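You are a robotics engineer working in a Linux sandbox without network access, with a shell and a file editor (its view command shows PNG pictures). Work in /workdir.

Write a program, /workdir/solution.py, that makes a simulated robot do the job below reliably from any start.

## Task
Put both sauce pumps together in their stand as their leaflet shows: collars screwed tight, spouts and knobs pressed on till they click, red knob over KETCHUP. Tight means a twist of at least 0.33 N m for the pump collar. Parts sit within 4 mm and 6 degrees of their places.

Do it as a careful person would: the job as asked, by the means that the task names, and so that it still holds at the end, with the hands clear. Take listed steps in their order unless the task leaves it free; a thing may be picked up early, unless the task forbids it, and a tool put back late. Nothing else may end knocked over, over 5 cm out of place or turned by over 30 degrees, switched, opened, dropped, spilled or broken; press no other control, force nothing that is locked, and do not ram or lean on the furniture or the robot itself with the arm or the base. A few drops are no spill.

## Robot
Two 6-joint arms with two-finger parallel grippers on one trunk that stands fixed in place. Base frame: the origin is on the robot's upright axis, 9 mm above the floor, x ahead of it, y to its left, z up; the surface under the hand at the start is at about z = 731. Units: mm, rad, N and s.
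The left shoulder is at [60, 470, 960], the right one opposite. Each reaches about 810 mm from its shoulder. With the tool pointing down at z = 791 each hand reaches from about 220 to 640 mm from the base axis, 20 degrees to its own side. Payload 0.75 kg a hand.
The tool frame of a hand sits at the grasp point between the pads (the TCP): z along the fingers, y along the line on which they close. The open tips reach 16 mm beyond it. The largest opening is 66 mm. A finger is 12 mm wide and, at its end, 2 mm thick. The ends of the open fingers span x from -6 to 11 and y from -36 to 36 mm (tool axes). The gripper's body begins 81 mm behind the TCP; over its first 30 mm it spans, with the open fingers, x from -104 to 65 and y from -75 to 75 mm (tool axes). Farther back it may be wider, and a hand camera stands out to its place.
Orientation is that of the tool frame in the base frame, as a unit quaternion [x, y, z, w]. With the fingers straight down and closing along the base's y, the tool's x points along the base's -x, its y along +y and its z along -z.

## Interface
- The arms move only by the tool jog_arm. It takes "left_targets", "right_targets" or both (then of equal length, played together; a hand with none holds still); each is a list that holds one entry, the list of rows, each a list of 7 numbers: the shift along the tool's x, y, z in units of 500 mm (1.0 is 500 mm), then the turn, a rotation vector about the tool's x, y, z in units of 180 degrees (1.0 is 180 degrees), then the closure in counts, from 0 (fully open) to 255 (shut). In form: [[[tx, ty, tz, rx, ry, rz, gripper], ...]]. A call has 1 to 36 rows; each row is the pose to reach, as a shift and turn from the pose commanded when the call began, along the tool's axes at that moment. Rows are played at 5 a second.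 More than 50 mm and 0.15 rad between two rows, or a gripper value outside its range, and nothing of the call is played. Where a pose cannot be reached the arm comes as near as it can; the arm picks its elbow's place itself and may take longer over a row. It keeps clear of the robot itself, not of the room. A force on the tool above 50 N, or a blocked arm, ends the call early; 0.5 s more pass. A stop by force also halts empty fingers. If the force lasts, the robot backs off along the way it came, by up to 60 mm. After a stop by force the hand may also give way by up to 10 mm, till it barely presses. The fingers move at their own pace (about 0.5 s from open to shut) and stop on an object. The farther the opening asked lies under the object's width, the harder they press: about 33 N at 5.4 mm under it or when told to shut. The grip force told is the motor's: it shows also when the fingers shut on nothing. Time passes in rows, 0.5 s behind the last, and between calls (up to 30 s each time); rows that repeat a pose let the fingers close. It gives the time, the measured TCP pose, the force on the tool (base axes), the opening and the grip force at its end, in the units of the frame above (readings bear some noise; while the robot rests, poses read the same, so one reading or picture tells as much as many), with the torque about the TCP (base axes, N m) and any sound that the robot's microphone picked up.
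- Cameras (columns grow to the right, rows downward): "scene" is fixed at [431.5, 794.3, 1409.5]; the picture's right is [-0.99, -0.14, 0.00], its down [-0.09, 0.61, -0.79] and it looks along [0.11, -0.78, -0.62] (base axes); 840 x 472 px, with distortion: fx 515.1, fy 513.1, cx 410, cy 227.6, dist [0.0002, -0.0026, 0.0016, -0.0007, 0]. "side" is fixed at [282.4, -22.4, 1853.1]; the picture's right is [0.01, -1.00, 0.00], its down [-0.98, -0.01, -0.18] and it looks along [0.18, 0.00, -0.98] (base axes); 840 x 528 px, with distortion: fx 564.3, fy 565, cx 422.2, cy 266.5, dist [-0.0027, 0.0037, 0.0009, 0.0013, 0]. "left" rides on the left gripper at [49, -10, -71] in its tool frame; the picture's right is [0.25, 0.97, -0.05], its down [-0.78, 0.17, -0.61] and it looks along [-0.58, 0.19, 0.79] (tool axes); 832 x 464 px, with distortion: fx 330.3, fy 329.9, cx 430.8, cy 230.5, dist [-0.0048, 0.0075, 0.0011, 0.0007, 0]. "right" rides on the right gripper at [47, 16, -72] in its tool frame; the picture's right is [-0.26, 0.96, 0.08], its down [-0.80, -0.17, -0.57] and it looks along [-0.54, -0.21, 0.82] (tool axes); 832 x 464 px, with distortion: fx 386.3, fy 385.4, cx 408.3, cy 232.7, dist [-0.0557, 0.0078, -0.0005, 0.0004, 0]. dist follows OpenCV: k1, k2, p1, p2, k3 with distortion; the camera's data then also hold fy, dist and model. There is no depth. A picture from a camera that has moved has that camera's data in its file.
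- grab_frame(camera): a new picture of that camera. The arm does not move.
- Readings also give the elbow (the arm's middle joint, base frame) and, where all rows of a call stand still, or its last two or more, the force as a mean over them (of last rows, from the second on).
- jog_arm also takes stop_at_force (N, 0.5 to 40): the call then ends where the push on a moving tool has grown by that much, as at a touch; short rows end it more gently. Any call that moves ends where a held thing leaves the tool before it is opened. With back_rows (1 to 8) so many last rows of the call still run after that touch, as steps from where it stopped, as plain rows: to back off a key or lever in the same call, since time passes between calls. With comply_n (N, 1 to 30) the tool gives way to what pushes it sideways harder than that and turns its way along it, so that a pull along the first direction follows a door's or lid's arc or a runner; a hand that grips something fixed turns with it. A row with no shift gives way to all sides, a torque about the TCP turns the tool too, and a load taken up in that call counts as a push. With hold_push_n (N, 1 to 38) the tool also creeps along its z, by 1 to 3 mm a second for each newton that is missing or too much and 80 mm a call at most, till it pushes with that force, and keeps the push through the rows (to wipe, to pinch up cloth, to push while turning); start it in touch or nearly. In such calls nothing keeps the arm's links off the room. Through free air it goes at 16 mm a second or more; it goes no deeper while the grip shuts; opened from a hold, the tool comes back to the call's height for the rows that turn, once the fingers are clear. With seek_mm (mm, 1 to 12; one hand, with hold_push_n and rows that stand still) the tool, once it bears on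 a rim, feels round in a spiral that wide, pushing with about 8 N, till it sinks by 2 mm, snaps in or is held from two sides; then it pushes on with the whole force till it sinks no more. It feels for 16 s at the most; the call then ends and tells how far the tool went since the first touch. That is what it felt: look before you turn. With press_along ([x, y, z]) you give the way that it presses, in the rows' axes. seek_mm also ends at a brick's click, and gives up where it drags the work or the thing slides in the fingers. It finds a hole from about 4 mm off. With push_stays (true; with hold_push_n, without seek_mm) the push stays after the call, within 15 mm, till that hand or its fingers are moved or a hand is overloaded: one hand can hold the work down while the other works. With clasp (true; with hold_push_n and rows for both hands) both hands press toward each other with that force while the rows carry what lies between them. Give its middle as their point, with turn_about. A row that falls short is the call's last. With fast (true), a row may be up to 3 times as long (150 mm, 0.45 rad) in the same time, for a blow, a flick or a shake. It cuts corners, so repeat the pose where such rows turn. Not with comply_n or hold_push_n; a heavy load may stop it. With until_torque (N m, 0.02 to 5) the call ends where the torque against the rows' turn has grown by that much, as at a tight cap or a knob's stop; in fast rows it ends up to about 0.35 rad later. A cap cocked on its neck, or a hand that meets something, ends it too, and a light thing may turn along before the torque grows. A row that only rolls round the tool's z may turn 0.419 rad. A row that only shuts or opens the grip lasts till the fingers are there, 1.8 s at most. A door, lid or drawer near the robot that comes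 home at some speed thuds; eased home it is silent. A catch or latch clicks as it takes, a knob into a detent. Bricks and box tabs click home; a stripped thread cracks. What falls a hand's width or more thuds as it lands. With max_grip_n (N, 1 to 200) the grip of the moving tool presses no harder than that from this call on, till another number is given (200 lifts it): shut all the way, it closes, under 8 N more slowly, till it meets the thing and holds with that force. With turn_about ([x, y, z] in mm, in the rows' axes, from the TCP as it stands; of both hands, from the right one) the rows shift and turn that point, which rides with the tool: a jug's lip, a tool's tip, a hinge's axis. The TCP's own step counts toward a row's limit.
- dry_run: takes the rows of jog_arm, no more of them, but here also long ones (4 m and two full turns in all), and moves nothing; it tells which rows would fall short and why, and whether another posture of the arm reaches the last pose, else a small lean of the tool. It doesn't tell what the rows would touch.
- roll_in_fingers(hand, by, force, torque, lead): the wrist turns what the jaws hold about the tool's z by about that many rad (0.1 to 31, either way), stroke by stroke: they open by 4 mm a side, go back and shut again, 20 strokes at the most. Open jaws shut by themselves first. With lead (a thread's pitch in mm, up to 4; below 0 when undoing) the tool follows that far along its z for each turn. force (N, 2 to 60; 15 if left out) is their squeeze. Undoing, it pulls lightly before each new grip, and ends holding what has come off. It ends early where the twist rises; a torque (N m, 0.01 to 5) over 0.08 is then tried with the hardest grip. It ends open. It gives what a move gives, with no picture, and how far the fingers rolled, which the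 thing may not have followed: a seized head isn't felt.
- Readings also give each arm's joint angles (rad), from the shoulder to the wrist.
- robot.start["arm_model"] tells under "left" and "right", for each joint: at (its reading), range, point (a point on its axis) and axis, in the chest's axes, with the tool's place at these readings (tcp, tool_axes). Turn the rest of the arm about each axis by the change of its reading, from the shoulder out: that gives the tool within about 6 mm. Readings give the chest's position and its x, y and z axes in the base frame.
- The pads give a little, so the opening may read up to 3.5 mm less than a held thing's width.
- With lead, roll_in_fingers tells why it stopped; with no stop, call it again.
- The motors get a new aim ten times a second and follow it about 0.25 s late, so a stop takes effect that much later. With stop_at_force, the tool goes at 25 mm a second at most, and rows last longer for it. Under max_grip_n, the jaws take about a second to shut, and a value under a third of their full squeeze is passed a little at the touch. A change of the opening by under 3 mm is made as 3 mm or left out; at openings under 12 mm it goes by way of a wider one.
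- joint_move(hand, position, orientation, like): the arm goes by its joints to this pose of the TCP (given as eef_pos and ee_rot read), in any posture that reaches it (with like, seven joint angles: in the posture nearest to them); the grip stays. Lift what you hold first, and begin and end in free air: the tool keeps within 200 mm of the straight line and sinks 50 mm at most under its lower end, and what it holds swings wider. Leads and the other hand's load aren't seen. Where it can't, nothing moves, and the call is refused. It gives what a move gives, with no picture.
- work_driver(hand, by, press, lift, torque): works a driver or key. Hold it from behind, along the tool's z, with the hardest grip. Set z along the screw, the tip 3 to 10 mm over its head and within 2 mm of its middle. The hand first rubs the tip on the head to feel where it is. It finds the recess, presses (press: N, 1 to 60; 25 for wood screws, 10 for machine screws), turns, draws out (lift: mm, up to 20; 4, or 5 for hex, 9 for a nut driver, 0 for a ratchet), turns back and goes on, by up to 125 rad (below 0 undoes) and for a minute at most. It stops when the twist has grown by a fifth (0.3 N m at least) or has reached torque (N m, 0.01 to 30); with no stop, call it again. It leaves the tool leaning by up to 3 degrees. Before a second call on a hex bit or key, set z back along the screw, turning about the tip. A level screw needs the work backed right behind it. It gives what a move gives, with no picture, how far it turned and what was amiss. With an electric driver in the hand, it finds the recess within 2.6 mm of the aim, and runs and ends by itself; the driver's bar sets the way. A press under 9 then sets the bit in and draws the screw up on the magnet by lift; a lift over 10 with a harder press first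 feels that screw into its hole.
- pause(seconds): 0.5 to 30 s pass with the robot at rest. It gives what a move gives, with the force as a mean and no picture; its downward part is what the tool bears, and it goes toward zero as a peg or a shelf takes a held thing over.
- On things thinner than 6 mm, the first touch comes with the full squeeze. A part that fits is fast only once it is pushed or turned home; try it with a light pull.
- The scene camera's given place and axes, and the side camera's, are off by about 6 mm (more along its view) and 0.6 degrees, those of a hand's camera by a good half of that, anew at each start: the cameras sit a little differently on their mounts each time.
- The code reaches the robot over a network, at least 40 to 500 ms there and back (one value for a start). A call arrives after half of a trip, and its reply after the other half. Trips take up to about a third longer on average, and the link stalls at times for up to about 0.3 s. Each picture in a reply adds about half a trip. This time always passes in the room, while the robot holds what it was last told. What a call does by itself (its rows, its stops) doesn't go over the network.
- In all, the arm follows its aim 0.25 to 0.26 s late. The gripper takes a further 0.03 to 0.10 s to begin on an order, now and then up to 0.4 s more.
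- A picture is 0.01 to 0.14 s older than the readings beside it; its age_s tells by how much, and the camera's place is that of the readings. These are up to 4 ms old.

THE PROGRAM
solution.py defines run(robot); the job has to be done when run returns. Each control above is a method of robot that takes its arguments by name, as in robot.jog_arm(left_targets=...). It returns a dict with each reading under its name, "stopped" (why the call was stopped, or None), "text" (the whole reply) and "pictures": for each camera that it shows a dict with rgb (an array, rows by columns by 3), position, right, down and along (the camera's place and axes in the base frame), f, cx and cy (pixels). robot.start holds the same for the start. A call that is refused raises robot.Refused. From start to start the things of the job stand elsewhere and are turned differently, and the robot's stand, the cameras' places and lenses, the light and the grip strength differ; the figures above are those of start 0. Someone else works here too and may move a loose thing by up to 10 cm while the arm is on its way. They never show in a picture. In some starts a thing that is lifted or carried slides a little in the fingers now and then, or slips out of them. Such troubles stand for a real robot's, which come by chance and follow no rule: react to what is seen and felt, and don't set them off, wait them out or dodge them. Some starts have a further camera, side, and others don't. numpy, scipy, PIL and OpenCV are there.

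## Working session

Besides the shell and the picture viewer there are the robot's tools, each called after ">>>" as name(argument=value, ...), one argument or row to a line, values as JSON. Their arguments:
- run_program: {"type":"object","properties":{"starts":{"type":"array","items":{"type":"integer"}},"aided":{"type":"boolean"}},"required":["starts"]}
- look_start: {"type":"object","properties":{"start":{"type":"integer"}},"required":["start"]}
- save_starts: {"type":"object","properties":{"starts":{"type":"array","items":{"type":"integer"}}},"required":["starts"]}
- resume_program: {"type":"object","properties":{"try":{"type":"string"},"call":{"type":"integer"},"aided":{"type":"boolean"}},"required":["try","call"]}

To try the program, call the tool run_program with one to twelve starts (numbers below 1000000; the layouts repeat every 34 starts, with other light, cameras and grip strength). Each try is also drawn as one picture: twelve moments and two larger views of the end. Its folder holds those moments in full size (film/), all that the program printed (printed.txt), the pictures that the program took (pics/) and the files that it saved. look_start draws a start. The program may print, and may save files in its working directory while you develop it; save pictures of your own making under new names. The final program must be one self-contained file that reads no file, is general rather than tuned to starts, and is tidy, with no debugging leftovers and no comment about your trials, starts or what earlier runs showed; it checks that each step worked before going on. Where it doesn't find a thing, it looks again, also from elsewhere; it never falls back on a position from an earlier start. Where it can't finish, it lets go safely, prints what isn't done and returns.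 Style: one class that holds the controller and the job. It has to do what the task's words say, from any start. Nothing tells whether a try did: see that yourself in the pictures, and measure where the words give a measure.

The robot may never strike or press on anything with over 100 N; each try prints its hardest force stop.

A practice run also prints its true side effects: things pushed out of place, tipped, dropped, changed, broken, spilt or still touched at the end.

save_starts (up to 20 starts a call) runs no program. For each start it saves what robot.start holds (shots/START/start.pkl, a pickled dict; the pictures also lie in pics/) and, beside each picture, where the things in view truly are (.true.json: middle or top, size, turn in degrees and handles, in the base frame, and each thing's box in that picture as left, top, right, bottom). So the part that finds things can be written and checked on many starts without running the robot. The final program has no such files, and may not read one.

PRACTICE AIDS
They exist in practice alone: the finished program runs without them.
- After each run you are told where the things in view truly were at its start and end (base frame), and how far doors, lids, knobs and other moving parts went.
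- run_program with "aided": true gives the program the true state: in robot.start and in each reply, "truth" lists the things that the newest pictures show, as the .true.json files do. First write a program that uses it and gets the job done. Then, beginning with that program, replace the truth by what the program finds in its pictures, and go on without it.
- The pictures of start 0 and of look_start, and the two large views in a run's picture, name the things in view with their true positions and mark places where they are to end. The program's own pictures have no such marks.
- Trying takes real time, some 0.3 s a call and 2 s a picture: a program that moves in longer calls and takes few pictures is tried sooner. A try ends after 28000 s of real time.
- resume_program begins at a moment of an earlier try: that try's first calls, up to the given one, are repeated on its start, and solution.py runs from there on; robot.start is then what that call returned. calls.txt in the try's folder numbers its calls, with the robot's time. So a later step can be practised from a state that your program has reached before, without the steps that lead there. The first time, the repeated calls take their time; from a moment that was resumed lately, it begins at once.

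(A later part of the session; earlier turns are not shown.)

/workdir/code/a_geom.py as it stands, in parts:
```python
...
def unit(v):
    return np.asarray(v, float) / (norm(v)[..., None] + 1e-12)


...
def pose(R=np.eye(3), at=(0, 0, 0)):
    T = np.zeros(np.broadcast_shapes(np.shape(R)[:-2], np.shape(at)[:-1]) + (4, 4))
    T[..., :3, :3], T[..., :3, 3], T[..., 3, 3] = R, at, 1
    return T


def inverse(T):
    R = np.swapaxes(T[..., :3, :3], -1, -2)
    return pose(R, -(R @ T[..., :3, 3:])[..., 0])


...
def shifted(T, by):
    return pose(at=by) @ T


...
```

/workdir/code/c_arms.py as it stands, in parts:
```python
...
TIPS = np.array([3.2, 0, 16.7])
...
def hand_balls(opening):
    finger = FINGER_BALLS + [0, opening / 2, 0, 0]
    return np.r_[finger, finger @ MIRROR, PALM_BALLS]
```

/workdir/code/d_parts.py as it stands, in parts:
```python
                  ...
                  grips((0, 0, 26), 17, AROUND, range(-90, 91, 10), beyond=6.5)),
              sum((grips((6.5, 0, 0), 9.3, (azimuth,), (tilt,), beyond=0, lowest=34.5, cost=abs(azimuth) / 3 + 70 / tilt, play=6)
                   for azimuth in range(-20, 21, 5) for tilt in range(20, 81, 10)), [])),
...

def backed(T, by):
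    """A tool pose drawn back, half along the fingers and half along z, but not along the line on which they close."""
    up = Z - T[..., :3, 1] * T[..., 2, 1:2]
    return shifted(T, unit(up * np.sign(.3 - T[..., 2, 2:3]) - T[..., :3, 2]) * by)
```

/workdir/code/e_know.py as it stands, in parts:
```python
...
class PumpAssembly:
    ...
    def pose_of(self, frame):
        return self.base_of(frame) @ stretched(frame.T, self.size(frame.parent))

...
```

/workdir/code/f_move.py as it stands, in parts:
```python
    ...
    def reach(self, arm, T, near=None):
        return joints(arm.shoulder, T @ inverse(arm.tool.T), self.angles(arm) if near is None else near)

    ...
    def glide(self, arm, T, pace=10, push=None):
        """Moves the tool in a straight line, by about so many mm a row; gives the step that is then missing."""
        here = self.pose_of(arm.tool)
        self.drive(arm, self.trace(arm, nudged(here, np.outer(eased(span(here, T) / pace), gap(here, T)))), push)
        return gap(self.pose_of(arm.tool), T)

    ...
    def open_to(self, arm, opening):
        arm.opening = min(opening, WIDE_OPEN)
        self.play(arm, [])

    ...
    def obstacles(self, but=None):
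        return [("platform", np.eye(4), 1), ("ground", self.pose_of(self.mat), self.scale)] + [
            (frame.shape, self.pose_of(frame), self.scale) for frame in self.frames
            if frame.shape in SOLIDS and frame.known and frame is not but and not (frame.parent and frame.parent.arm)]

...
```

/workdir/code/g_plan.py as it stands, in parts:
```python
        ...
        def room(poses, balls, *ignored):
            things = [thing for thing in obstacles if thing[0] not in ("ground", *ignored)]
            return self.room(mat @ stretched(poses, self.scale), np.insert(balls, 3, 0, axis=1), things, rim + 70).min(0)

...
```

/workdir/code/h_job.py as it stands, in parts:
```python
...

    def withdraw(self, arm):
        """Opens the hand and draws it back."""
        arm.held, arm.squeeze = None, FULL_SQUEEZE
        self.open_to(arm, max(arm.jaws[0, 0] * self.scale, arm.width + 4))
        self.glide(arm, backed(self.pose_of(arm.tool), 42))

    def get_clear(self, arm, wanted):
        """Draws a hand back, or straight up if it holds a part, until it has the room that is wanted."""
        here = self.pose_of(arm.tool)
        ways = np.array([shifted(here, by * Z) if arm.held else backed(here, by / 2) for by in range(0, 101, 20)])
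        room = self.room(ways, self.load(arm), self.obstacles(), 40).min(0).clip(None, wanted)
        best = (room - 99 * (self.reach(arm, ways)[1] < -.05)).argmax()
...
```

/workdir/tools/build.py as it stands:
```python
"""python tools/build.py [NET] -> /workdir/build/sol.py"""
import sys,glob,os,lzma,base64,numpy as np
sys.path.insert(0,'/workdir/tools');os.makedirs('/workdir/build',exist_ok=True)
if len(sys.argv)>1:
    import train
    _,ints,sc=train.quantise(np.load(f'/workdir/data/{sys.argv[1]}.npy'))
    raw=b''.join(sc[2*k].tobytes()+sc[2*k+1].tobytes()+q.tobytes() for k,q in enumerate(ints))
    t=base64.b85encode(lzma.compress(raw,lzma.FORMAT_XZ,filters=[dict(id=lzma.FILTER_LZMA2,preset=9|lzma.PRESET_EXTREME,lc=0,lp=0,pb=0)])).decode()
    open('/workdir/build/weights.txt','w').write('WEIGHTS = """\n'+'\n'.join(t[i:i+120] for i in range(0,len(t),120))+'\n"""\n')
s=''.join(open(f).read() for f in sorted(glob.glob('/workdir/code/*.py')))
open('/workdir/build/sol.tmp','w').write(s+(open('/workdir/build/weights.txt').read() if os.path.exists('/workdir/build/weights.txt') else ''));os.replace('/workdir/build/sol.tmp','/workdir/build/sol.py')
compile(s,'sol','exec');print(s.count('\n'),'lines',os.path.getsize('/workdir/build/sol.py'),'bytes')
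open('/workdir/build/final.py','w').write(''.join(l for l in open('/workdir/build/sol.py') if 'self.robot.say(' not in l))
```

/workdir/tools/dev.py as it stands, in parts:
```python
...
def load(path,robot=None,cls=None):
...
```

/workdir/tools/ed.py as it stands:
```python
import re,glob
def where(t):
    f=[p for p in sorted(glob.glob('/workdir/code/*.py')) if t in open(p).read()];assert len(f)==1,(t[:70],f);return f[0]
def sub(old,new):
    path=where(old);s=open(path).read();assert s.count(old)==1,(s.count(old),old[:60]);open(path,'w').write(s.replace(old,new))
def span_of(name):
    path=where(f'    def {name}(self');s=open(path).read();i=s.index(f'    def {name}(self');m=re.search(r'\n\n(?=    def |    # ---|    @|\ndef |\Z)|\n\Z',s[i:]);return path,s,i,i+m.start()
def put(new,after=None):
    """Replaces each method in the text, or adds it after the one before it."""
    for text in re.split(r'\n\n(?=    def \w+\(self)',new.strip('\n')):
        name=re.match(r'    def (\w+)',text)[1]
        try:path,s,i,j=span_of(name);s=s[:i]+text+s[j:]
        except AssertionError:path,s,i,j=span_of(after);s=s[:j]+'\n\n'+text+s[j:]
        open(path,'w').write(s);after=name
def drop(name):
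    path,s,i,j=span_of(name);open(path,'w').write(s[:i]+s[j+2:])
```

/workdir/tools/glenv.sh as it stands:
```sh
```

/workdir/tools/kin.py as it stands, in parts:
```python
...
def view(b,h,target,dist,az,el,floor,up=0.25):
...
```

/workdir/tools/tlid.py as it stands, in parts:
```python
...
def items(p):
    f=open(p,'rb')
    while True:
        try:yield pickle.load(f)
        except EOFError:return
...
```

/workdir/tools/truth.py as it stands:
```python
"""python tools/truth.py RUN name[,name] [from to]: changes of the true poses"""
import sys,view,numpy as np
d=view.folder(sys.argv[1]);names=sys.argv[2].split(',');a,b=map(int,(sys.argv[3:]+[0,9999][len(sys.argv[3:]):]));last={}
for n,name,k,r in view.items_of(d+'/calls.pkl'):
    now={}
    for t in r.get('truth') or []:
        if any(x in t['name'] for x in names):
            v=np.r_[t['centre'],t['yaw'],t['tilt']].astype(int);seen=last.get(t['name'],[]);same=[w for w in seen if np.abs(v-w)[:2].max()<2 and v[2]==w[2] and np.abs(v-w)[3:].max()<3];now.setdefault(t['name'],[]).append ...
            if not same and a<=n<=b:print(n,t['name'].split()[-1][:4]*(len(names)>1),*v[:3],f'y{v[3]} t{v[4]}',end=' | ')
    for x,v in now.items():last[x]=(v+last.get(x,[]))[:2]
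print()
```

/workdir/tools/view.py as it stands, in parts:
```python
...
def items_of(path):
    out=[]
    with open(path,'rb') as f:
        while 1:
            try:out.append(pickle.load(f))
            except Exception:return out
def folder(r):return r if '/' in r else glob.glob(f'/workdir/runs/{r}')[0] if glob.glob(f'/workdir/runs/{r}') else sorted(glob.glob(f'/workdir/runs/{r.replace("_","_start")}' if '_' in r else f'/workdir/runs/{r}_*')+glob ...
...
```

```bash
cd /workdir && . tools/env.sh && grep "!! \|xx " runs/030_start223/trace.txt | sed -E 's/ +/ /g' | cut -c1-170; n=$(grep "!! .*force" runs/030_start223/trace.txt | head -1 | awk '{print $1}'); tr_ 030_223 $((n-12)) $((n+8)) 160; cat /tmp/tlid.log
```

```text
 304 595.7 !! None heard: thud
 326 637.1 !! None heard: thud
 683 1451.9 !! None heard: snap
 728 1532.7 !! stopped in row 3 (left hand): the force on the tool passed its limit at 50 N (the readings are from after the stop); the commanded pose is now the measured
 728 1532.7 xx glide RuntimeError('the left arm was stopped in row 3 (left hand): the force on the tool passed its limit at 50 N (the readings are from after the stop); t
 728 1532.7 xx press RuntimeError('the left arm was stopped in row 3 (left hand): the force on the tool passed its limit at 50 N (the readings are from after the stop); t
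 728 1532.7 xx push_home RuntimeError('the left arm was stopped in row 3 (left hand): the force on the tool passed its limit at 50 N (the readings are from after the stop
 801 1667.7 !! None heard: snap
 855 1774.6 !! None heard: snap
716 look L stand 0.88 kno40:0.88
717 glide L [559.8 101.6 947.7] t20 a-31 err [-1.8 0.1 -2.3] [0.3 0.3 -0. ] F [-1.8 1. 2.6] Mz -0.02 w 0.0
718 glide L [559.8 101.6 947.7] t20 a-31 err [-0.9 -0.3 -1.7] [0.3 0.2 -0.1] F [-2.5 1.7 0.4] Mz -0.04 w 0.0
719 glide L [559.8 101.6 947.7] t20 a-31 err [-0.1 0.4 -1.8] [0.1 0.1 0. ] F [4.7 -4.9 -2. ] Mz -0.01 w 0.0
719 -> [559.8 101.6 947.7] t20 a-31
719 open_to L 0.00 -> 0.0
719 press L [559.7 102. 937.3] t20 a-31 43
720 glide L [559.7 102. 942.9] t20 a-31 err [-0.1 -0.7 2.1] [-0.3 -0.2 -0. ] F [-1.7 1.4 5.1] Mz 0.01 w 0.0
721 glide L [559.7 102. 942. ] t20 a-31 err [-0.1 -0.7 2.7] [-0.3 -0.2 -0. ] F [3.2 -1.9 13.1] Mz 0.09 w 0.0
722 glide L [559.7 102. 941.7] t20 a-31 err [0.1 -0.4 2.8] [-0.3 -0.2 -0.1] F [1.9 -1.4 16.2] Mz 0.04 w 0.0
723 glide L [559.7 102. 941.5] t20 a-31 err [0.1 -0.2 1.4] [-0.2 -0.2 -0.1] F [4.9 -4.4 22.7] Mz 0.04 w 0.0
724 glide L [559.7 102. 939.9] t20 a-31 err [-0.8 0.2 2.5] [-0.1 0. -0.1] F [-9.5 7.9 22.5] Mz -0.08 w 0.0
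725 glide L [559.7 102. 939.4] t20 a-31 err [-1. 0.4 2.8] [-0.1 0.1 -0.1] F [-9. 6.7 26.2] Mz 0.08 w 0.0
726 glide L [559.7 102. 939.2] t20 a-31 err [-0.4 -0.2 2.7] [-0.2 0.1 -0.1] F [6.6 -6. 38.4] Mz -0.07 w 0.0
727 glide L [559.7 102. 938.9] t20 a-31 err [-0.4 -0.3 3. ] [-0.2 -0. -0.1] F [2.7 -2.1 38.5] Mz 0.0 w 0.0
728 !! stopped in row 3 (left hand): the force on the tool passed its limit at 50 N (the readings are from after the stop); the commanded pose is now the measur
728 xx glide RuntimeError('the L arm was stopped in row 3 (left hand): the force on the tool passed its limit at 50 N (the readings are from after the stop); th
728 xx press RuntimeError('the L arm was stopped in row 3 (left hand): the force on the tool passed its limit at 50 N (the readings are from after the stop); th
728 xx push_home RuntimeError('the L arm was stopped in row 3 (left hand): the force on the tool passed its limit at 50 N (the readings are from after the stop)
728 recover
728 withdraw left
729 open_to L 4.00 -> 4.2
730 hop L [560.3 103.1 944.8] t20 a-31 err [1.5 11.7 -3.8] 
731 glide L [554.3 106.4 986.3] t20 a-31 err [0.5 1.2 -2. ] [0.1 0.3 0.3] F [0.7 -0.2 -3.3] Mz 0.05 w 4.2
731 watch L [559.6 101.9 910.7] rise=50
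732 glide L [553.3 108.5 994.1] t20 a-31 err [0.5 -0.1 0.3] [-0.1 0.2 0. ] F [-0.9 -0.1 -4.1] Mz 0.04 w 4.2
733 travel L [500.1 132.8 961.5] t7 a-36 err [0.5 0.3 -0.1] 
733 check_seat knob#40 left
734 look L stand 0.78 pan23:0.52 kno40:0.92
734 pose_in knob [0. -0.1 -0. -0.3 -0.6 0.5] 0.9166666666666666
734 -> True
734 real 57.8
734 put_in spout -1
734 choose spout#-1 -> spout#32 
734 pose_in spout [80.2 -53.5 -47.4 10. -310.8 -93. ] None
734 plan spout#32 arr(1, 4, 4) 4 -> {cost=16.59 arm=right grip=236 spot=[561.3 -326.6 747.2] t180 a59}
734 pick R spout#32 236
734 approach R spout#32 [507.6 -329. 766.2] t43 a23 [[35. 17.]]
735 hop R [486.4 -31.5 985.6] t27 a80 err [0.6 3.8 8.6] 
029_191 455 .9 .9 .8 .9 .9 .8 .8 .9 .8 .7 .7 .7 .7 .7 .7 .7 .7 .8 .7 .7 .7 .6
```

```bash
cd /workdir && . tools/env.sh && grep "!! \|xx \| put_in" runs/030_start218/trace.txt | sed -E 's/ +/ /g' | cut -c1-130 | awk '$1>690 || /xx/' ; cat /tmp/tlid.log
```

```text
 61 122.3 xx pick RuntimeError('the grate has slid in the grip')
 65 134.7 xx insert RuntimeError('the grate has slid in the grip')
 700 1314.8 !! None heard: snap
 704 1320.1 put_in knob -1
 771 1422.5 !! None heard: snap
 775 1427.7 put_in spout 1
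 826 1507.8 !! None heard: snap
 831 1513.2 put_in spout -1
 860 1563.7 xx check_seat RuntimeError('the spout is not in its place')
 860 1563.7 xx insert RuntimeError('the spout is not in its place')
 865 1582.9 !! None heard: thud, thud
 912 1678.2 xx set_down RuntimeError('the spout is pushed aside')
 913 1680.2 xx carry RuntimeError('the spout sits badly in the hand')
 913 1680.2 xx set_down RuntimeError('the spout sits badly in the hand')
 932 1720.7 xx set_down RuntimeError('the spout does not go in')
1018 1882.8 !! None heard: snap
029_191 455 .9 .9 .8 .9 .9 .8 .8 .9 .8 .7 .7 .7 .7 .7 .7 .7 .7 .8 .7 .7 .7 .6
029_191 564 .9 .9 [574:0.04>0.72 MOVE [-0.9 -3.7 -6.8] 18] .8 [580:0.04>0.69 MOVE [-5.  -8.5 -9. ] 39] .8 .8 .8 [592:0.18>0.85 MOVE [ -9.1 -10.5  -9.3] 55] [595:0.10>0.84 MOVE [-14.5 -13.2  -8.7] 78] [598:0.07>0.47 MOVE [-30.8   3.5  -5.3] 151] [601:0.20>0.48 MOVE [-29.9   8.7  -8.1] 178] [604:0.27>0.68 MOVE [-29.9  12.7  -6.2] -172] .6 [610:0.29>0.64 MOVE [-30.2  15.5  -5.7] -166] [613:0.01>0.66 MOVE [-5.2 19.5 -6.1] -80] .8 [619:0.10>0.91 MOVE [-2.5 16.7 -6.2] -62] [622:0.04>0.78 MOVE [ 1.4  2.8 -5.2] -4] .9 [628:0.04>0.35 MOVE [ 1.6  2.3 -1.5] -7] [631:0.03>0.51 MOVE [-30.2   5.2  -1.4] 162] .5
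```

```bash
cd /workdir && . tools/env.sh && ts_ 030_218 840 866 150 | head -70; python tools/view.py 030_218 855,856,859,860 zoom=spout mode=o cols=4 px=330 r=70 2>&1 | tail -1
```

```text
844 look R L stand 0.77 gra24:0.58 spo31:0.70 held [522.1 -106.1 871. ] tilt 0.6 yaw 1.7
845 glide R [519.2 -117.6 884.9] t81 a76 err [-1.1 -0.1 1.5] F [1.5 0.3 2.1] w 14.3
846 glide R [519.2 -117.6 884.9] t81 a76 err [-1.4 -0.3 -0.2] F [-4.8 -2.1 2.3] w 14.3
847 glide R [519.2 -117.6 884.9] t81 a76 err [-0.4 0. 0.4] F [-6.8 -1.3 2. ] w 14.3
849 look R L stand 0.78 spo31:0.78 held [521.7 -106.4 861. ] tilt 0.7 yaw 1.5
850 glide R [519.2 -117.8 874.6] t80 a76 err [-0.4 0.5 0.1] F [-5.5 -2.2 2.6] w 14.3
852 look R L stand 0.78 spo31:0.78 held [521.6 -105.4 850.3] tilt 1.6 yaw 1.5
854 look R L stand 0.79 spo31:0.82
854 point_ahead -1.3 [1.6 0.1] 0.8217054263565892
854 press R [519.4 -118.4 869.9] t79 a77 7
855 glide R [519.4 -118.4 871.8] t79 a77 err [-1.2 0.2 -2.3] F [-6.4 -1.2 3.7] w 14.3
857 open_to R 26.19 -> 26.4
858 glide R [512.8 -144. 902.1] t79 a78 err [-0.8 0.8 0.2] F [4.9 3.2 -5.2] w 26.4
858 check_seat spout#31 R left
860 look R L stand 0.70 gra24:0.44 spo31:0.11
860 xx check_seat RuntimeError('the spout is not in its place')
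860 xx insert RuntimeError('the spout is not in its place')
860 recover
860 seek spout#31
862 look scene side stand 0.60 pan23:0.30 gra24:0.39 lid27:0.50 lid28:0.57 spo32:0.04 col35:0.33 kno40:0.38
863 glide R [509.3 -155.8 917.6] t79 a78 err [0.3 0. -0.8] F [6.7 2.6 -5. ] w 26.4
863 park left
865 !! None heard: thud, thud
866 look R stand 0.77 gra24:0.53 spo32:0.47
866 find spout#31 0.41 [353.2 -277.2 753. ] tilt 100.5 yaw 21.1
866 park right
```

View /workdir/v/a.png

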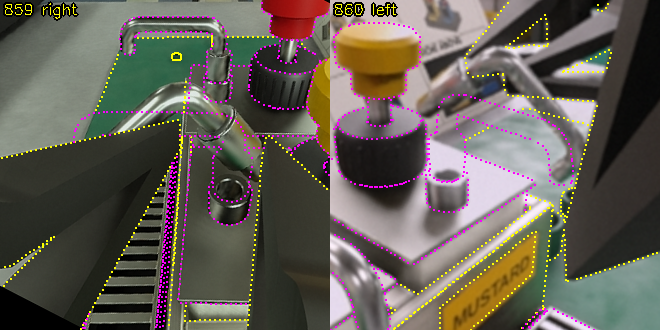

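```bash
cd /workdir && cat code/g_plan.py; sed -n 1,94p code/d_parts.py | cut -c1-200; cat /tmp/tlid.log | tail -n +3
```

```text
    # --------------------------------------------------------------------------------------------- planning

    def grips_of(self, holds):
        return stretched(holds.tips, self.scale) @ pose(at=-TIPS)

    def crowding(self, tools, jaws, obstacles, lenient=False, shutting=True):
        """The cost of being near to things, at tool poses, on the way there and when the jaws shut."""
        cost = np.zeros(len(tools))
        for back, shut in [(0, 0), (14, 0), (34, 0)] + [(0, 1)] * shutting:
            for opening in np.unique(jaws[:, shut]):
                i = np.flatnonzero((jaws[:, shut] == opening) & np.isfinite(cost))
                room = self.room(backed(tools[i], back), hand_balls(opening * self.scale), obstacles, 12)
                nearness = 8 * np.exp(-(room + 2 * shut).clip(-2, 12) / 2.5) - .06
                cost[i] = np.maximum(cost[i], np.where(room < .5 - 2 * lenient, np.inf, nearness).sum(0))
        return cost

    def strain(self, arm, tools, lift, lenient=False):
        """The cost of tool poses to an arm that must also lift them and draw them back."""
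        cost, i = np.full(len(tools), np.inf), np.flatnonzero(tools[:, 2, 2] < .1)
        i = i[norm(tools[i, :3, 3] - HAND * tools[i, :3, 2] - arm.shoulder) < norm(UPPER_ARM) + FOREARM]
        q, margin = joints(arm.shoulder, tools[i])
        moved, margins = joints(arm.shoulder, np.array([shifted(tools[i], lift * Z), backed(tools[i], 45)]), q)
        margin, bend = np.minimum(margin, margins.min(0)), (np.r_[q[None], moved][..., 4] * np.sign(q[:, 4])).min(0)
        cost[i] = np.where(margin < -.03 * lenient, np.inf, 1.5 * np.exp(-margin.clip(-1) / .06) + 6 * np.exp(-bend.clip(0) / .14)
                           + .15 * (q[:, 3] ** 2 + q[:, 5] ** 2) + 2 * (1 + tools[i, 2, 2]) ** 2)
        return cost

    def holds(self, arm, part, places, grips, jaws, lift, lenient=False):
        """For each place of a part and each grip, the least cost of holding it so, and the tool's pose.

        It costs more to come as the hand did when it missed the part.
        """
        tools = places[:, None, None] @ stretched(part.kind.likes, self.scale) @ grips[:, None]
        shape, tools = tools.shape[:3], tools.reshape(-1, 4, 4)
        cost = self.strain(arm, tools, lift, lenient)
        i = np.flatnonzero(np.isfinite(cost))
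        cost[i] += self.crowding(tools[i], jaws[np.unravel_index(i, shape)[1]], self.obstacles(part), lenient)
        for missed in part.missed:
            cost[i] += 4 * np.exp(-(((tools[i] - missed) * [1, 1, 1, .03]) ** 2).sum((1, 2)))
        best = cost.reshape(shape).argmin(2) + np.arange(0, len(cost), shape[2]).reshape(shape[:2])
        return cost[best], tools[best]

    def spots(self, part, tipped=False):
        """Poses in which a part can be laid down: in the open, a spout also in a holder, at a pinch just as it is held.

        A tipped part is stood on its edge so that it settles right side up.
        """
        kind, mat, obstacles, arm = part.kind, self.pose_of(self.mat), self.obstacles(part), part.parent.arm
        rests = kind.rests[:2 if kind.turns == ROUND or kind.name == "spout" else 1]
        if tipped:
            rests = resting(kind.shape, TIPPED)
        if arm and arm.tries > 3:
            R, balls = (inverse(mat) @ self.pose_of(part))[:3, :3], self.load(arm)
            lowest = (apply(pose(R) @ inverse(part.T), balls[:, :3])[:, 2] - balls[:, 3]).min()
            rests = [pose(R, -(R @ kind.shape.middle) * [1, 1, 0] - lowest / self.scale * Z)]

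        def room(poses, balls, *ignored):
            things = [thing for thing in obstacles if thing[0] not in ("ground", *ignored)]
            return self.room(mat @ stretched(poses, self.scale), np.insert(balls, 3, 0, axis=1), things, rim + 70).min(0)

        points = np.array(list(itertools.product(range(-290, 100, 15), range(-400, 401, 20), [0.])))
        points[:, 2], rim = self.ground(points), min(kind.shape.radius, 65) + 12
        points = points[np.ptp(self.ground(points[:, None] + rim * np.array([X, Y, -X, -Y, 0 * Z])), axis=1) == 0]
        openness = room(pose(at=points), np.outer([10, 60], Z))
        points = points[np.unique([(norm(apply(mat, points)[:, :2] - wish) - 5 * openness).argmin()
                                   for wish in ((340, 0), (380, 260), (380, -260))])]
        poses = (pose(at=points)[:, None] @ turned_round(kind, rests)).reshape(-1, 4, 4)
        poses = poses[(np.ptp(self.ground(apply(poses, kind.cloud)), axis=1) == 0) & (room(poses, kind.cloud) > 15)]
        if kind.name == "spout":
            upright = np.array([pose(about(Z, azimuth * DEG), (x, y, 0)) for x, y, *_ in HOLDERS[3::5]
                                for azimuth in range(0, 360, 30)])
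            poses = np.r_[poses, upright[room(upright, kind.cloud, "mat") > (10 if part is self.wanted else 70)]]
        return mat @ stretched(poses, self.scale)

    def plan(self, part, goals, patience):
        """The cost, arm and grip for taking a part to one of some poses, and the spot where it is laid down first, if any."""
        kind, grips, jaws = part.kind, self.grips_of(part.kind.holds), part.kind.holds.jaws
        own = kind.holds.costs + part.shunned + self.crowding(grips, jaws, [(kind.name, np.eye(4), self.scale)], shutting=False) / 2

        def costs(places, lift, wanted):
            found = np.full((len(places), 2, len(grips)), np.inf)
            for number, arm in enumerate(self.arms):
                i = np.flatnonzero(np.isfinite(np.broadcast_to(wanted, (2, len(grips)))[number]))
                if len(i) and len(places):
                    found[:, number, i] = self.holds(arm, part, places, grips[i], jaws[i], lift)[0]
            return found

        start = costs(self.pose_of(part)[None], 35, own)[0] + own
        end = costs(goals, kind.mouth - kind.drop + 14, own).min(0, initial=np.inf)
        totals, spots = (start + end)[None], []
        if not totals.min() < start.min() + (end + own).min() + patience and np.isfinite(start.min() + end.min()):
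            spots = self.spots(part)
            for wanted in (np.minimum(start, end), own):
                between, onward = costs(spots, 30, wanted), end
                for _ in range(3):
                    via = between + (between + own + onward).min((1, 2), keepdims=True) + patience
                    onward = np.minimum(end, via.min(0, initial=np.inf))
                totals = start + np.r_[end[None], via]
                if totals.min() < 30 + patience:
                    break
        spot, number, grip = np.unravel_index(totals.argmin(), totals.shape)
        return Record(cost=totals.min(), arm=self.arms[number], grip=grip, spot=spots[spot - 1] if spot else None)

# ------------------------------------------------------------------------------------------------ the parts

TABLE_Z, ROUND = -10, 24
COMPASS = about(Z, 2.4 * np.arange(96)) @ about(Y, np.arccos(np.linspace(-.99, .99, 96))) @ Z


def solid(z0, z1, outer=0, inner=-9999, at=(0, 0), half=(0, 0)):
    """What lies between two heights and between two distances from a rectangle."""
    return Record(at=np.array([*at, (z0 + z1) / 2], "f"), half=np.array([*half, (z1 - z0) / 2], "f"),
                  inner=inner, outer=outer)


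def distance_to(body, points):
    def corner(a, b):
        return np.hypot(np.maximum(a, 0), np.maximum(b, 0)) + np.minimum(np.maximum(a, b), 0)

    x, y, z = (np.abs(points[..., k] - body.at[k]) - body.half[k] for k in range(3))
    radius = corner(x, y)
    return corner(np.maximum(radius - body.outer, body.inner - radius), z)


SOLIDS = {
    "stand": [solid(0, 84.2, half=(59.4, 111.8)), solid(0, 11.5, 0, -2.9, (TRAY_X, 0), (31.6, 107)),
              solid(0, 8.1, at=(-32.6, 0), half=(92, 111.8))],
    "mat": [solid(0, height, outer, at=(x, y)) for x, y, outer, _, height in HOLDERS],
    "ground": [solid(-99, -1.5, at=(-19.9, 0), half=(159.9, 410.2)), solid(-999, TABLE_Z - 1.5, half=(999, 999))],
    "leaflets": [solid(0, 315, at=(95, 0), half=(105, 480))],
    "platform": [solid(0, 838, half=(205, 720))],
    "pan": [solid(0, 14, 5, 2.1, half=(21.5, 95)), solid(0, 3, 4, half=(21.5, 95))],
    "grate": [solid(0, 16, 0, -2.5, half=(21.5, 94.5)), solid(8, 16, half=(21.5, 94.5))],
    "jar": [solid(0, 92, 7, 4.4, half=(43, 38)), solid(0, 3, 6, half=(43, 38))],
    "lid": [solid(6, 8.1, half=(52, 47)), solid(0, 6, 0, -2, half=(45.5, 40.5)),
            solid(8, 24.6, 18.9, at=(NECK_X, 0)), solid(8, 22.5, 10.4, at=(SOCKET_X, 0))],
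    "barrel": [solid(0, 85, 13.7), solid(85, 95, 17.5, 12)],
    "ball": [solid(0, 16, 7.5)],
    "spring": [solid(0, 50, 10)],
    "plunger": [solid(0, 13, 10.3), solid(13, 73, 5.9)],
    "collar": [solid(0, 26.5, 24.4)],
    "knob": [solid(0, 15, 13.9), solid(15, 30, 21)],
    "spout": [solid(14.3, 33, 8.5), solid(0, 52, 4.65), solid(47.6, 57, 4.65, at=(-30, 0), half=(26, 0)),
              solid(33.7, 50, 4.65, at=(-62, 0))],
}


def grips(point, width, azimuths=(0,), tilts=range(-170, 181, 10), banks=(0,), beyond=8, lowest=-99, cost=0, play=9):
    """Grips that pinch a part at a point, with the tips so far beyond it but not under a lowest height.

    Each is (pose of the tips in the part, the jaws' gap on the way there and when shut, cost); the angles are in degrees.
    """
    found = []
    for azimuth, tilt, bank in itertools.product(azimuths, tilts, banks):
        T = pose(tool_axes(azimuth * DEG, tilt * DEG, bank * DEG), point) @ pose(at=beyond * Z)
        rise = max(lowest - T[2, 3] + 5 * abs(T[2, 0]), 0)
        for extra, more in ((play, 0), (.6 * play, .8))[:1 + (play > 6)]:
            found.append((shifted(T, rise * Z), (min(width + 2 * extra, WIDE_OPEN), width), cost + more))
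    return found


def edge_grips(x, y, thickness):
    """Grips on both faces of a flat part at a point of its edge."""
    found = grips((np.hypot(x, y), 0, thickness / 2), thickness, (90,), range(-60, 61, 15), (90,), beyond=3, cost=4, play=6)
    return [(pose(about(Z, np.arctan2(y, x))) @ tips, *rest) for tips, *rest in found]


def resting(shape, ups):
    """Poses in which a mesh touches the ground over the origin, each with one of some directions pointing up."""
    return np.array([pose(R, -(R @ shape.middle) * [1, 1, 0] - (shape.V @ R[2]).min() * Z)
                     for R in (aligning(np.array(up, float), Z) for up in ups)])


def visibility(shape, dots):
    """For each direction of the compass, which of some dots on a mesh can be seen from there."""
    found = []
    for way in COMPASS:
        M = pose(aligning(way, -Z), 250 * Z) @ pose(at=-shape.middle)
        points = apply(M, dots)
        found.append(cast([(shape, M)], points / points[:, 2:])[0] > points[:, 2] - .5)
    return np.array(found)


def part_kind(name, host, seat, mouth, drop, turns, ups, holds, pushes=()):
    """What is known of a kind of part.

    It belongs at a seat in its host. On the way down it first meets the assembly at the height of its mouth
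    above that seat, and it is let go at the height of its drop. It looks the same so many times in a turn about
    z, and it can rest with any of the ups pointing up. It is carried with one of the holds and put in with up to its
    force, after which it may stand proud by some mm; a push fit is then pressed home with one of the pushes.
    """
    shape, random = MESHES[name], np.random.default_rng(0)
    likes = pose(about(Z, np.arange(turns) * 2 * np.pi / turns))
    flips = {"ball": np.arange(0, 71, 10), "spring": np.array([0, 180])}.get(name, np.zeros(1))
    likes = (likes[:, None] @ swung(np.eye(4), about(Y, -flips * DEG), shape.middle)).reshape(-1, 4, 4)
    corners = shape.V[shape.F]
    area = norm(np.cross(corners[:, 1] - corners[:, 0], corners[:, 2] - corners[:, 0]))
029_191 634 [636:0.11>0.53 MOVE [ 2.4  4.9 -3.9] -10] [640:0.02>0.00 MOVE [ 5.7  3.5 -5.4] -10] [643:0.04>0.86 MOVE [-2.9 11.2 -5.2] -5] [646:0.00>0.36 MOVE [-2.5 11.1 -5.2] -5] [649:0.03>0.74 MOVE [ 4.7  2.6 -3.1] 3] .6 [659:0.33>0.74 MOVE [ 4.8  0.9 -0.5] 4]
030_214 657 .8 .8 .8 .8 .8 .8 .7 .8 .8 .8 .9 .8 .9 .8 .9 .9 .9 .9 .0
030_214 746 .8 .9 .5 .8 .8 .9 .9 .9 .8 .9 .9 .9 .8 .8 .6 .8 .7 .6 .6
030_223 503 .9 .9 .9 .0 .0 .9 .9 .9 .9 .9 .9 .9 .9 .0 .0 .0 .0 .0 .0
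030_223 598 .0 .9 .8 .9 .0 .9 .7 .0 .8 .9 .8 .9 .0
030_204 496 .9 .8 .8 .8 .8 .8 .8 .8 .8 .8 .8 .8 .8 .8 .8 .8 .8 .0
030_204 587 .9 .9 .0 .9 .0 .0 .0 .9 .9 .9 .9 .9 .0
030_206 501 - .8 .9 .8 .8 .8 .8 .8 .8 .9 .9 .9 .9 .9 .0 .9 .9 .8 -
030_206 592 .8 .9 .9 .9 .9 .9 .0 .9 .0 .0 .0 .0 .8
030_209 524 .9 .9 .9 .9 .9 .9 .9 .9 .9 .8 .8 .7 .8 .8 .8 .8 .8 .6 [591:0.41>0.45]
030_209 622 .9 .5 .9 .9 .0 .0 .0 .0 .8 .5 .6 .6 .7 .7
030_218 531 .9 .8 .7 .8 .8 .8 .8 .8 .8 .9 .8 .9 .9 .9 .9 .0 [583:0.23>0.60] .9
030_218 621 .9 .9 .9 .9 .9 .9 .8 .9 .9 .9 .0 .9 .0
030_220 478 .9 .8 .0 .6 .9 .9 .9 .9 .8 .9 .9 .9 .9 .9 .9 .9 .9 .9 .9 .9
```

```bash
cd /workdir && . tools/env.sh && grep -n "def hand_balls" -A22 code/c_arms.py | cut -c1-180; cat > /tmp/t1.py <<'EOF'
from dev import *;import view
d=view.folder('030_218');L_={l['n']:l for l in view.items_of(d+'/looks.pkl')}
l=L_[853];T,w,_=l['tools']['right'];f=[f for f in l['frames'] if f[4]==31][0]
c=load(glob.glob(d+'/state_0860_recover.pkl')[0])
print(inverse(f[1])@T@pose(at=TIPS),f[2])
for rise in(1,.6,.3,0):
    up=Z-T[:3,1]*T[2,1];ways=shifted(T,unit(rise*up-T[:3,2])*np.arange(0,43,3)[:,None])
    print(rise,c.room(ways,hand_balls(26.2),[('spout',f[1],f[2])],20).min(0))
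EOF
python /tmp/t1.py; python tools/truth.py 030_218 spout 850 862 | cut -c1-200 | tail; python tools/view.py 030_218 851,852,853,854 zoom=31 mode=r cols=4 px=330 r=70 2>&1 | tail -1
```

```text
104:def hand_balls(opening):
105-    finger = FINGER_BALLS + [0, opening / 2, 0, 0]
106-    return np.r_[finger, finger @ MIRROR, PALM_BALLS]
107-
108-
[[ 0.   1.   0.3  1.4]
 [ 0.2 -0.3  0.9  4.7]
 [ 1.   0.  -0.2 24.8]
 [ 0.   0.   0.   1. ]] 0.9421764840445986
1 [ 5.7  6.   4.6  3.3  2.3  1.3  0.1 -1.2  0.5  2.3  4.1  6.1  8.6 10.5 12.8]
0.6 [ 5.7  6.1  5.8  5.1  4.5  3.9  3.1  2.5  3.9  6.1  8.4 10.6 12.8 15.1 17.5]
0.3 [ 5.7  6.2  6.2  6.5  7.1  7.1  7.   7.   8.   9.7 12.  14.4 17.  19.6 20. ]
0 [ 5.7  6.1  6.2  6.5  7.4  8.8 10.6 12.6 13.7 15.3 17.2 19.4 20.  20.  20. ]
862  501 -125 884 y-67 t34 | 
```

View /workdir/v/a.png

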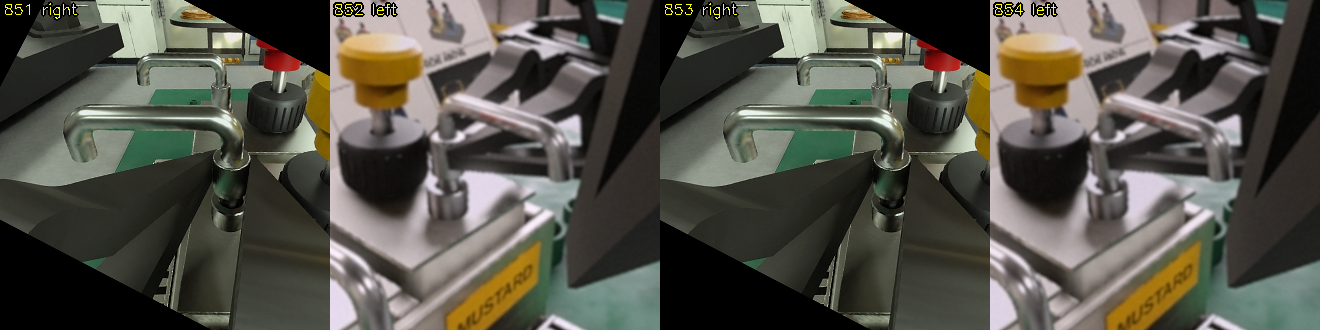

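```bash
cd /workdir && . tools/env.sh && python - <<'EOF'
from ed import *
sub('''def backed(T, by):
    """A tool pose drawn back, half along the fingers and half along z, but not along the line on which they close."""
    up = Z - T[..., :3, 1] * T[..., 2, 1:2]
    return shifted(T, unit(up * np.sign''','''def backed(T, by, rise=1):
    """A tool pose drawn back along the fingers and, by the rise, along z, but not along the line on which they close."""
    up = Z - T[..., :3, 1] * T[..., 2, 1:2]
    return shifted(T, unit(rise * up * np.sign''')
put('''
    def withdraw(self, arm):
        """Opens the hand and draws it back, more flatly than it came if that leaves more room."""
        arm.held, arm.squeeze = None, FULL_SQUEEZE
        self.open_to(arm, max(arm.jaws[0, 0] * self.scale, arm.width + 4))
        ways = {rise: backed(self.pose_of(arm.tool), np.arange(10, 43, 4)[:, None], rise) for rise in (1, .6, .25)}
        merits = {rise: self.room(way, self.load(arm), self.obstacles(), 5).min() + 2 * rise
                  - 9 * (self.reach(arm, way[-1])[1] < -.05) for rise, way in ways.items()}
        self.robot.say("rise", max(merits, key=merits.get), np.array(list(merits.values())))
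        self.glide(arm, ways[max(merits, key=merits.get)][-1])
''')
sub('''for back, shut in [(0, 0), (14, 0), (34, 0)] + [(0, 1)] * shutting:''','''for back, shut in [(0, 0), (14, 0), (34, 0)] + ([(0, 1)] if shutting else [(20, 0), (27, 0)]):''')
sub('lowest=34.5','lowest=35.7')
EOF
python tools/build.py; cat /tmp/tlid.log | tail -n +17; grep "!! \|xx \| put_in" runs/030_start214/trace.txt | sed -E 's/ +/ /g' | cut -c1-130 | head -40
```

```text
2262 lines 684145 bytes
030_220 590 .9 .9 .9 .0 .0 .0 .0 .0 .9 .9 .9 .9 .9 .9 .7
030_226 492 .7 .7 .7 .6 .7 .6 .7 .8 .7 .7 .7 .7 .7 .8 .7 .8 .7 .7 .9
 22 31.9 put_in pan 0
 57 119.7 put_in grate 0
 82 160.2 put_in jar -1
 110 201.9 put_in jar 1
 148 251.1 put_in lid -1
 158 270.3 !! stopped in row 5 (right hand): the held thing left the tool; the commanded pose is now the measured one
 158 270.3 xx travel RuntimeError('the right arm was stopped in row 5 (right hand): the held thing left the tool; the commanded po
 158 270.3 xx carry RuntimeError('the right arm was stopped in row 5 (right hand): the held thing left the tool; the commanded pos
 158 270.3 xx insert RuntimeError('the right arm was stopped in row 5 (right hand): the held thing left the tool; the commanded po
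 170 291.2 xx approach RuntimeError('the lid has moved')
 170 291.2 xx pick RuntimeError('the lid has moved')
 201 332.3 put_in lid 1
 243 402.7 put_in barrel -1
 269 446.1 put_in barrel 1
 295 487.4 put_in ball -1
 315 520.3 !! None heard: thud
 318 522.1 put_in ball 1
 393 654.2 xx approach RuntimeError('the way to the ball is blocked')
 393 654.2 xx nudge RuntimeError('the way to the ball is blocked')
 393 654.2 xx shove RuntimeError('the way to the ball is blocked')
 425 715.2 xx approach RuntimeError('the way to the ball is blocked')
 425 715.2 xx nudge RuntimeError('the way to the ball is blocked')
 425 715.2 xx shove RuntimeError('the way to the ball is blocked')
 469 789.5 xx glide RuntimeError('the left arm does not reach that far')
 469 789.5 xx push_along RuntimeError('the left arm does not reach that far')
 469 789.5 xx nudge RuntimeError('the left arm does not reach that far')
 469 789.5 xx shove RuntimeError('the left arm does not reach that far')
 494 824.6 put_in spring -1
 506 847.4 xx hop Refused('it found no way there; nothing moved')
 525 873.7 put_in spring 1
 559 925.7 put_in plunger -1
 594 975.9 put_in plunger 1
 624 1017.8 put_in collar -1
 721 1252.4 put_in collar 1
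 821 1482.3 put_in knob -1
 865 1543.6 !! None heard: snap
 869 1548.7 put_in knob 1
 915 1617.0 !! None heard: snap
 919 1621.9 put_in spout -1
 993 1746.3 !! None heard: snap
```

```bash
cd /workdir && . tools/env.sh && tr_ 030_214 318 480 140 | grep -v "travel\|watch\| look \| park \|^[0-9]* ->\|find .* 0.00\|choose\|recover\|pose_in" | head -70; python tools/view.py 030_214 390,422,466 zoom=ball mode=o cols=3 px=400 r=60 2>&1 | tail -1
```

```text
318 real 15.6
318 put_in ball 1
318 plan ball#42 arr(1, 4, 4) 4 -> {cost=inf arm=left grip=0 spot=None} 
318 hindrance ball#42 arr(1, 4, 4) inf
318 plan ball#42 arr(1, 4, 4) 6 -> {cost=inf arm=left grip=0 spot=None} 
318 hindrance ball#42 arr(1, 4, 4) inf
318 seek ball#42
322 find ball#42 0.44 [600.9 155. 755.2] tilt 0.0 yaw 0.5
325 find ball#42 0.49 [598.5 155.9 755.3] tilt 0.0 yaw 0.5
325 plan ball#42 arr(1, 4, 4) 6 -> {cost=inf arm=left grip=0 spot=None} 
325 hindrance ball#42 arr(1, 4, 4) inf
325 plan ball#42 arr(1, 4, 4) 6 -> {cost=inf arm=left grip=0 spot=None} 
325 hindrance ball#42 arr(1, 4, 4) inf
325 shove ball#42
325 nudge ball#42 ([598.5 155.9 763.3],[598.5 155.9 763.3],[598.5 155.9 763.3],[598.5 155.9 763.3],[598.5 155.9 763.3],[598.5 155.9 763.3]) 
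325 seek ball#42
329 find ball#42 0.54 [598. 155.7 756. ] tilt 0.0 yaw 0.5
329 plan ball#42 arr(1, 4, 4) 8 -> {cost=inf arm=left grip=0 spot=None} 
329 hindrance ball#42 arr(1, 4, 4) inf
329 plan ball#42 arr(1, 4, 4) 6 -> {cost=inf arm=left grip=0 spot=None} 
329 hindrance ball#42 arr(1, 4, 4) inf
329 shove ball#42
329 nudge ball#42 ([598. 155.7 764. ],[598. 155.7 764. ],[598. 155.7 764. ],[598. 155.7 764. ],[598. 155.7 764. ],[598. 155.7 764. ]) arr(7,
329 seek ball#42
332 find ball#42 0.33 [598.4 154.9 755.2] tilt 0.0 yaw 0.5
334 find ball#42 0.41 [598. 155.5 756. ] tilt 0.0 yaw 0.5
334 find ball#42 0.53 [598.2 155.6 756. ] tilt 0.0 yaw 0.5
334 plan ball#42 arr(1, 4, 4) 10 -> {cost=inf arm=left grip=0 spot=None} 
334 hindrance ball#42 arr(1, 4, 4) inf
334 plan ball#42 arr(1, 4, 4) 6 -> {cost=inf arm=left grip=0 spot=None} 
334 hindrance ball#42 arr(1, 4, 4) inf
334 shove ball#42
334 nudge ball#42 ([598.2 155.6 764. ],[598.2 155.6 764. ],[598.2 155.6 764. ],[598.2 155.6 764. ],[598.2 155.6 764. ],[598.2 155.6 764. ]) 
334 approach L ball#42 [604.8 167.4 784.4] t10 a-60 [[0. 0.]]
337 glide L [605.3 168.9 800.2] t10 a-60 err [-1.4 -0.5 -0.2] [-0. -0.1 -0. ] F [-13.4 7. 1.5] Mz -0.04 w 0.0
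339 glide L [606.6 167.7 784.3] t10 a-60 err [1.4 1.1 1.9] [-0.1 -0.4 0.2] F [-12.1 6.7 2.9] Mz -0.03 w 0.0
340 glide L [606.6 167.7 784.3] t10 a-60 err [1.6 1.1 1.9] [-0.1 -0.2 0.1] F [-10.4 6.8 2.7] Mz 0.04 w 0.0
341 glide L [606.6 167.7 784.3] t10 a-60 err [1.5 -0.2 1.1] [-0.2 -0.3 0.1] F [8.3 -2.9 4.6] Mz 0.05 w 0.0
342 glide L [606.6 167.7 784.3] t10 a-60 err [1.6 0.2 1.4] [-0.2 -0.3 0.1] F [4.9 -2. 2.1] Mz 0.06 w 0.0
342 push_along L [606.6 167.7 784.3] t10 a-60 [-12.2 -21.5 0. ]
343 glide L [600.5 156.9 784.3] t10 a-60 err [7.2 10.6 2.3] [0.4 -0.5 0.6] F [16.4 -5.8 -1.7] Mz -0.14 w 0.0
344 glide L [606.3 172.9 828.4] t10 a-56 err [-2. -0.6 -2.7] [0.1 0.5 -0.2] F [3.7 -3.1 -3.3] Mz 0.01 w 0.0
344 seek ball#42
347 glide L [603.4 173.5 845.6] t10 a-58 err [-1.3 -0.1 -1.2] [0.1 0.1 -0.1] F [-0.7 0.5 -3.3] Mz -0.03 w 0.0
349 find ball#42 0.43 [600.6 152.6 755.1] tilt 0.0 yaw 0.5
350 find ball#42 0.60 [598.8 155.2 755.3] tilt 0.0 yaw 0.5
350 plan ball#42 arr(1, 4, 4) 12 -> {cost=inf arm=left grip=0 spot=None} 
350 hindrance ball#42 arr(1, 4, 4) inf
350 plan ball#42 arr(1, 4, 4) 6 -> {cost=inf arm=left grip=0 spot=None} 
350 hindrance ball#42 arr(1, 4, 4) inf
350 shove ball#42
350 nudge ball#42 ([598.8 155.2 763.3],[598.8 155.2 763.3],[598.8 155.2 763.3],[598.8 155.2 763.3],[598.8 155.2 763.3],[598.8 155.2 763.3]) 
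350 approach L ball#42 [586.9 149. 783.7] t10 a-40 [[0. 0.]]
353 glide L [587.2 150.2 799.4] t10 a-40 err [0.9 1.6 -0.2] [0.2 0.2 0. ] F [-10.5 7. 1.2] Mz -0.09 w 0.0
355 glide L [588.7 149.1 783.8] t10 a-40 err [0.5 -1.4 1.8] [-0.1 -0.3 -0.1] F [-1.4 1.2 2.1] Mz 0.0 w 0.0
356 glide L [588.7 149.1 783.8] t10 a-40 err [0.2 -1.3 1.7] [-0.1 -0.2 -0.1] F [1.1 -1.7 2.6] Mz -0.05 w 0.0
357 glide L [588.7 149.1 783.8] t10 a-40 err [0.2 -1.4 1.5] [-0.3 -0.3 -0.3] F [2.6 -2.2 4.6] Mz -0.05 w 0.0
358 glide L [588.7 149.1 783.8] t10 a-40 err [0.1 -1.3 1.4] [-0.1 -0.1 -0.2] F [-8.3 3.1 3.2] Mz -0.02 w 0.0
358 push_along L [588.7 149.1 783.8] t10 a-40 [21.3 12.5 0. ]
359 glide L [599.3 155.4 783.8] t10 a-40 err [-5.4 -8.4 -0.1] [0. 0.1 -0.6] F [-13. 5.4 1.5] Mz 0.09 w 0.0
360 glide L [604.7 163.8 783.9] t10 a-40 err [-7. -15.1 -0. ] [-0.7 -0.1 -1.3] F [-5.1 -1.1 2.4] Mz 0.08 w 0.0
361 glide L [592.7 151.9 825.6] t11 a-44 err [-0.8 -1.3 -1.7] [-0. 0.1 -0.2] F [14.7 -8.8 -2. ] Mz 0.06 w 0.0
361 seek ball#42
364 glide L [589.7 155.1 863.5] t10 a-44 err [-0.8 0.1 -1.5] [0.2 0.5 0.1] F [0.6 -0.8 -3.3] Mz 0.01 w 0.0
366 find ball#42 0.34 [598.4 155.6 755.1] tilt 0.0 yaw 0.5
367 find ball#42 0.52 [598. 155.3 755.5] tilt 0.0 yaw 0.5
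367 plan ball#42 arr(1, 4, 4) 14 -> {cost=inf arm=left grip=0 spot=None} 
367 hindrance ball#42 arr(1, 4, 4) inf
367 plan ball#42 arr(1, 4, 4) 6 -> {cost=inf arm=left grip=0 spot=None} 
367 hindrance ball#42 arr(1, 4, 4) inf
```

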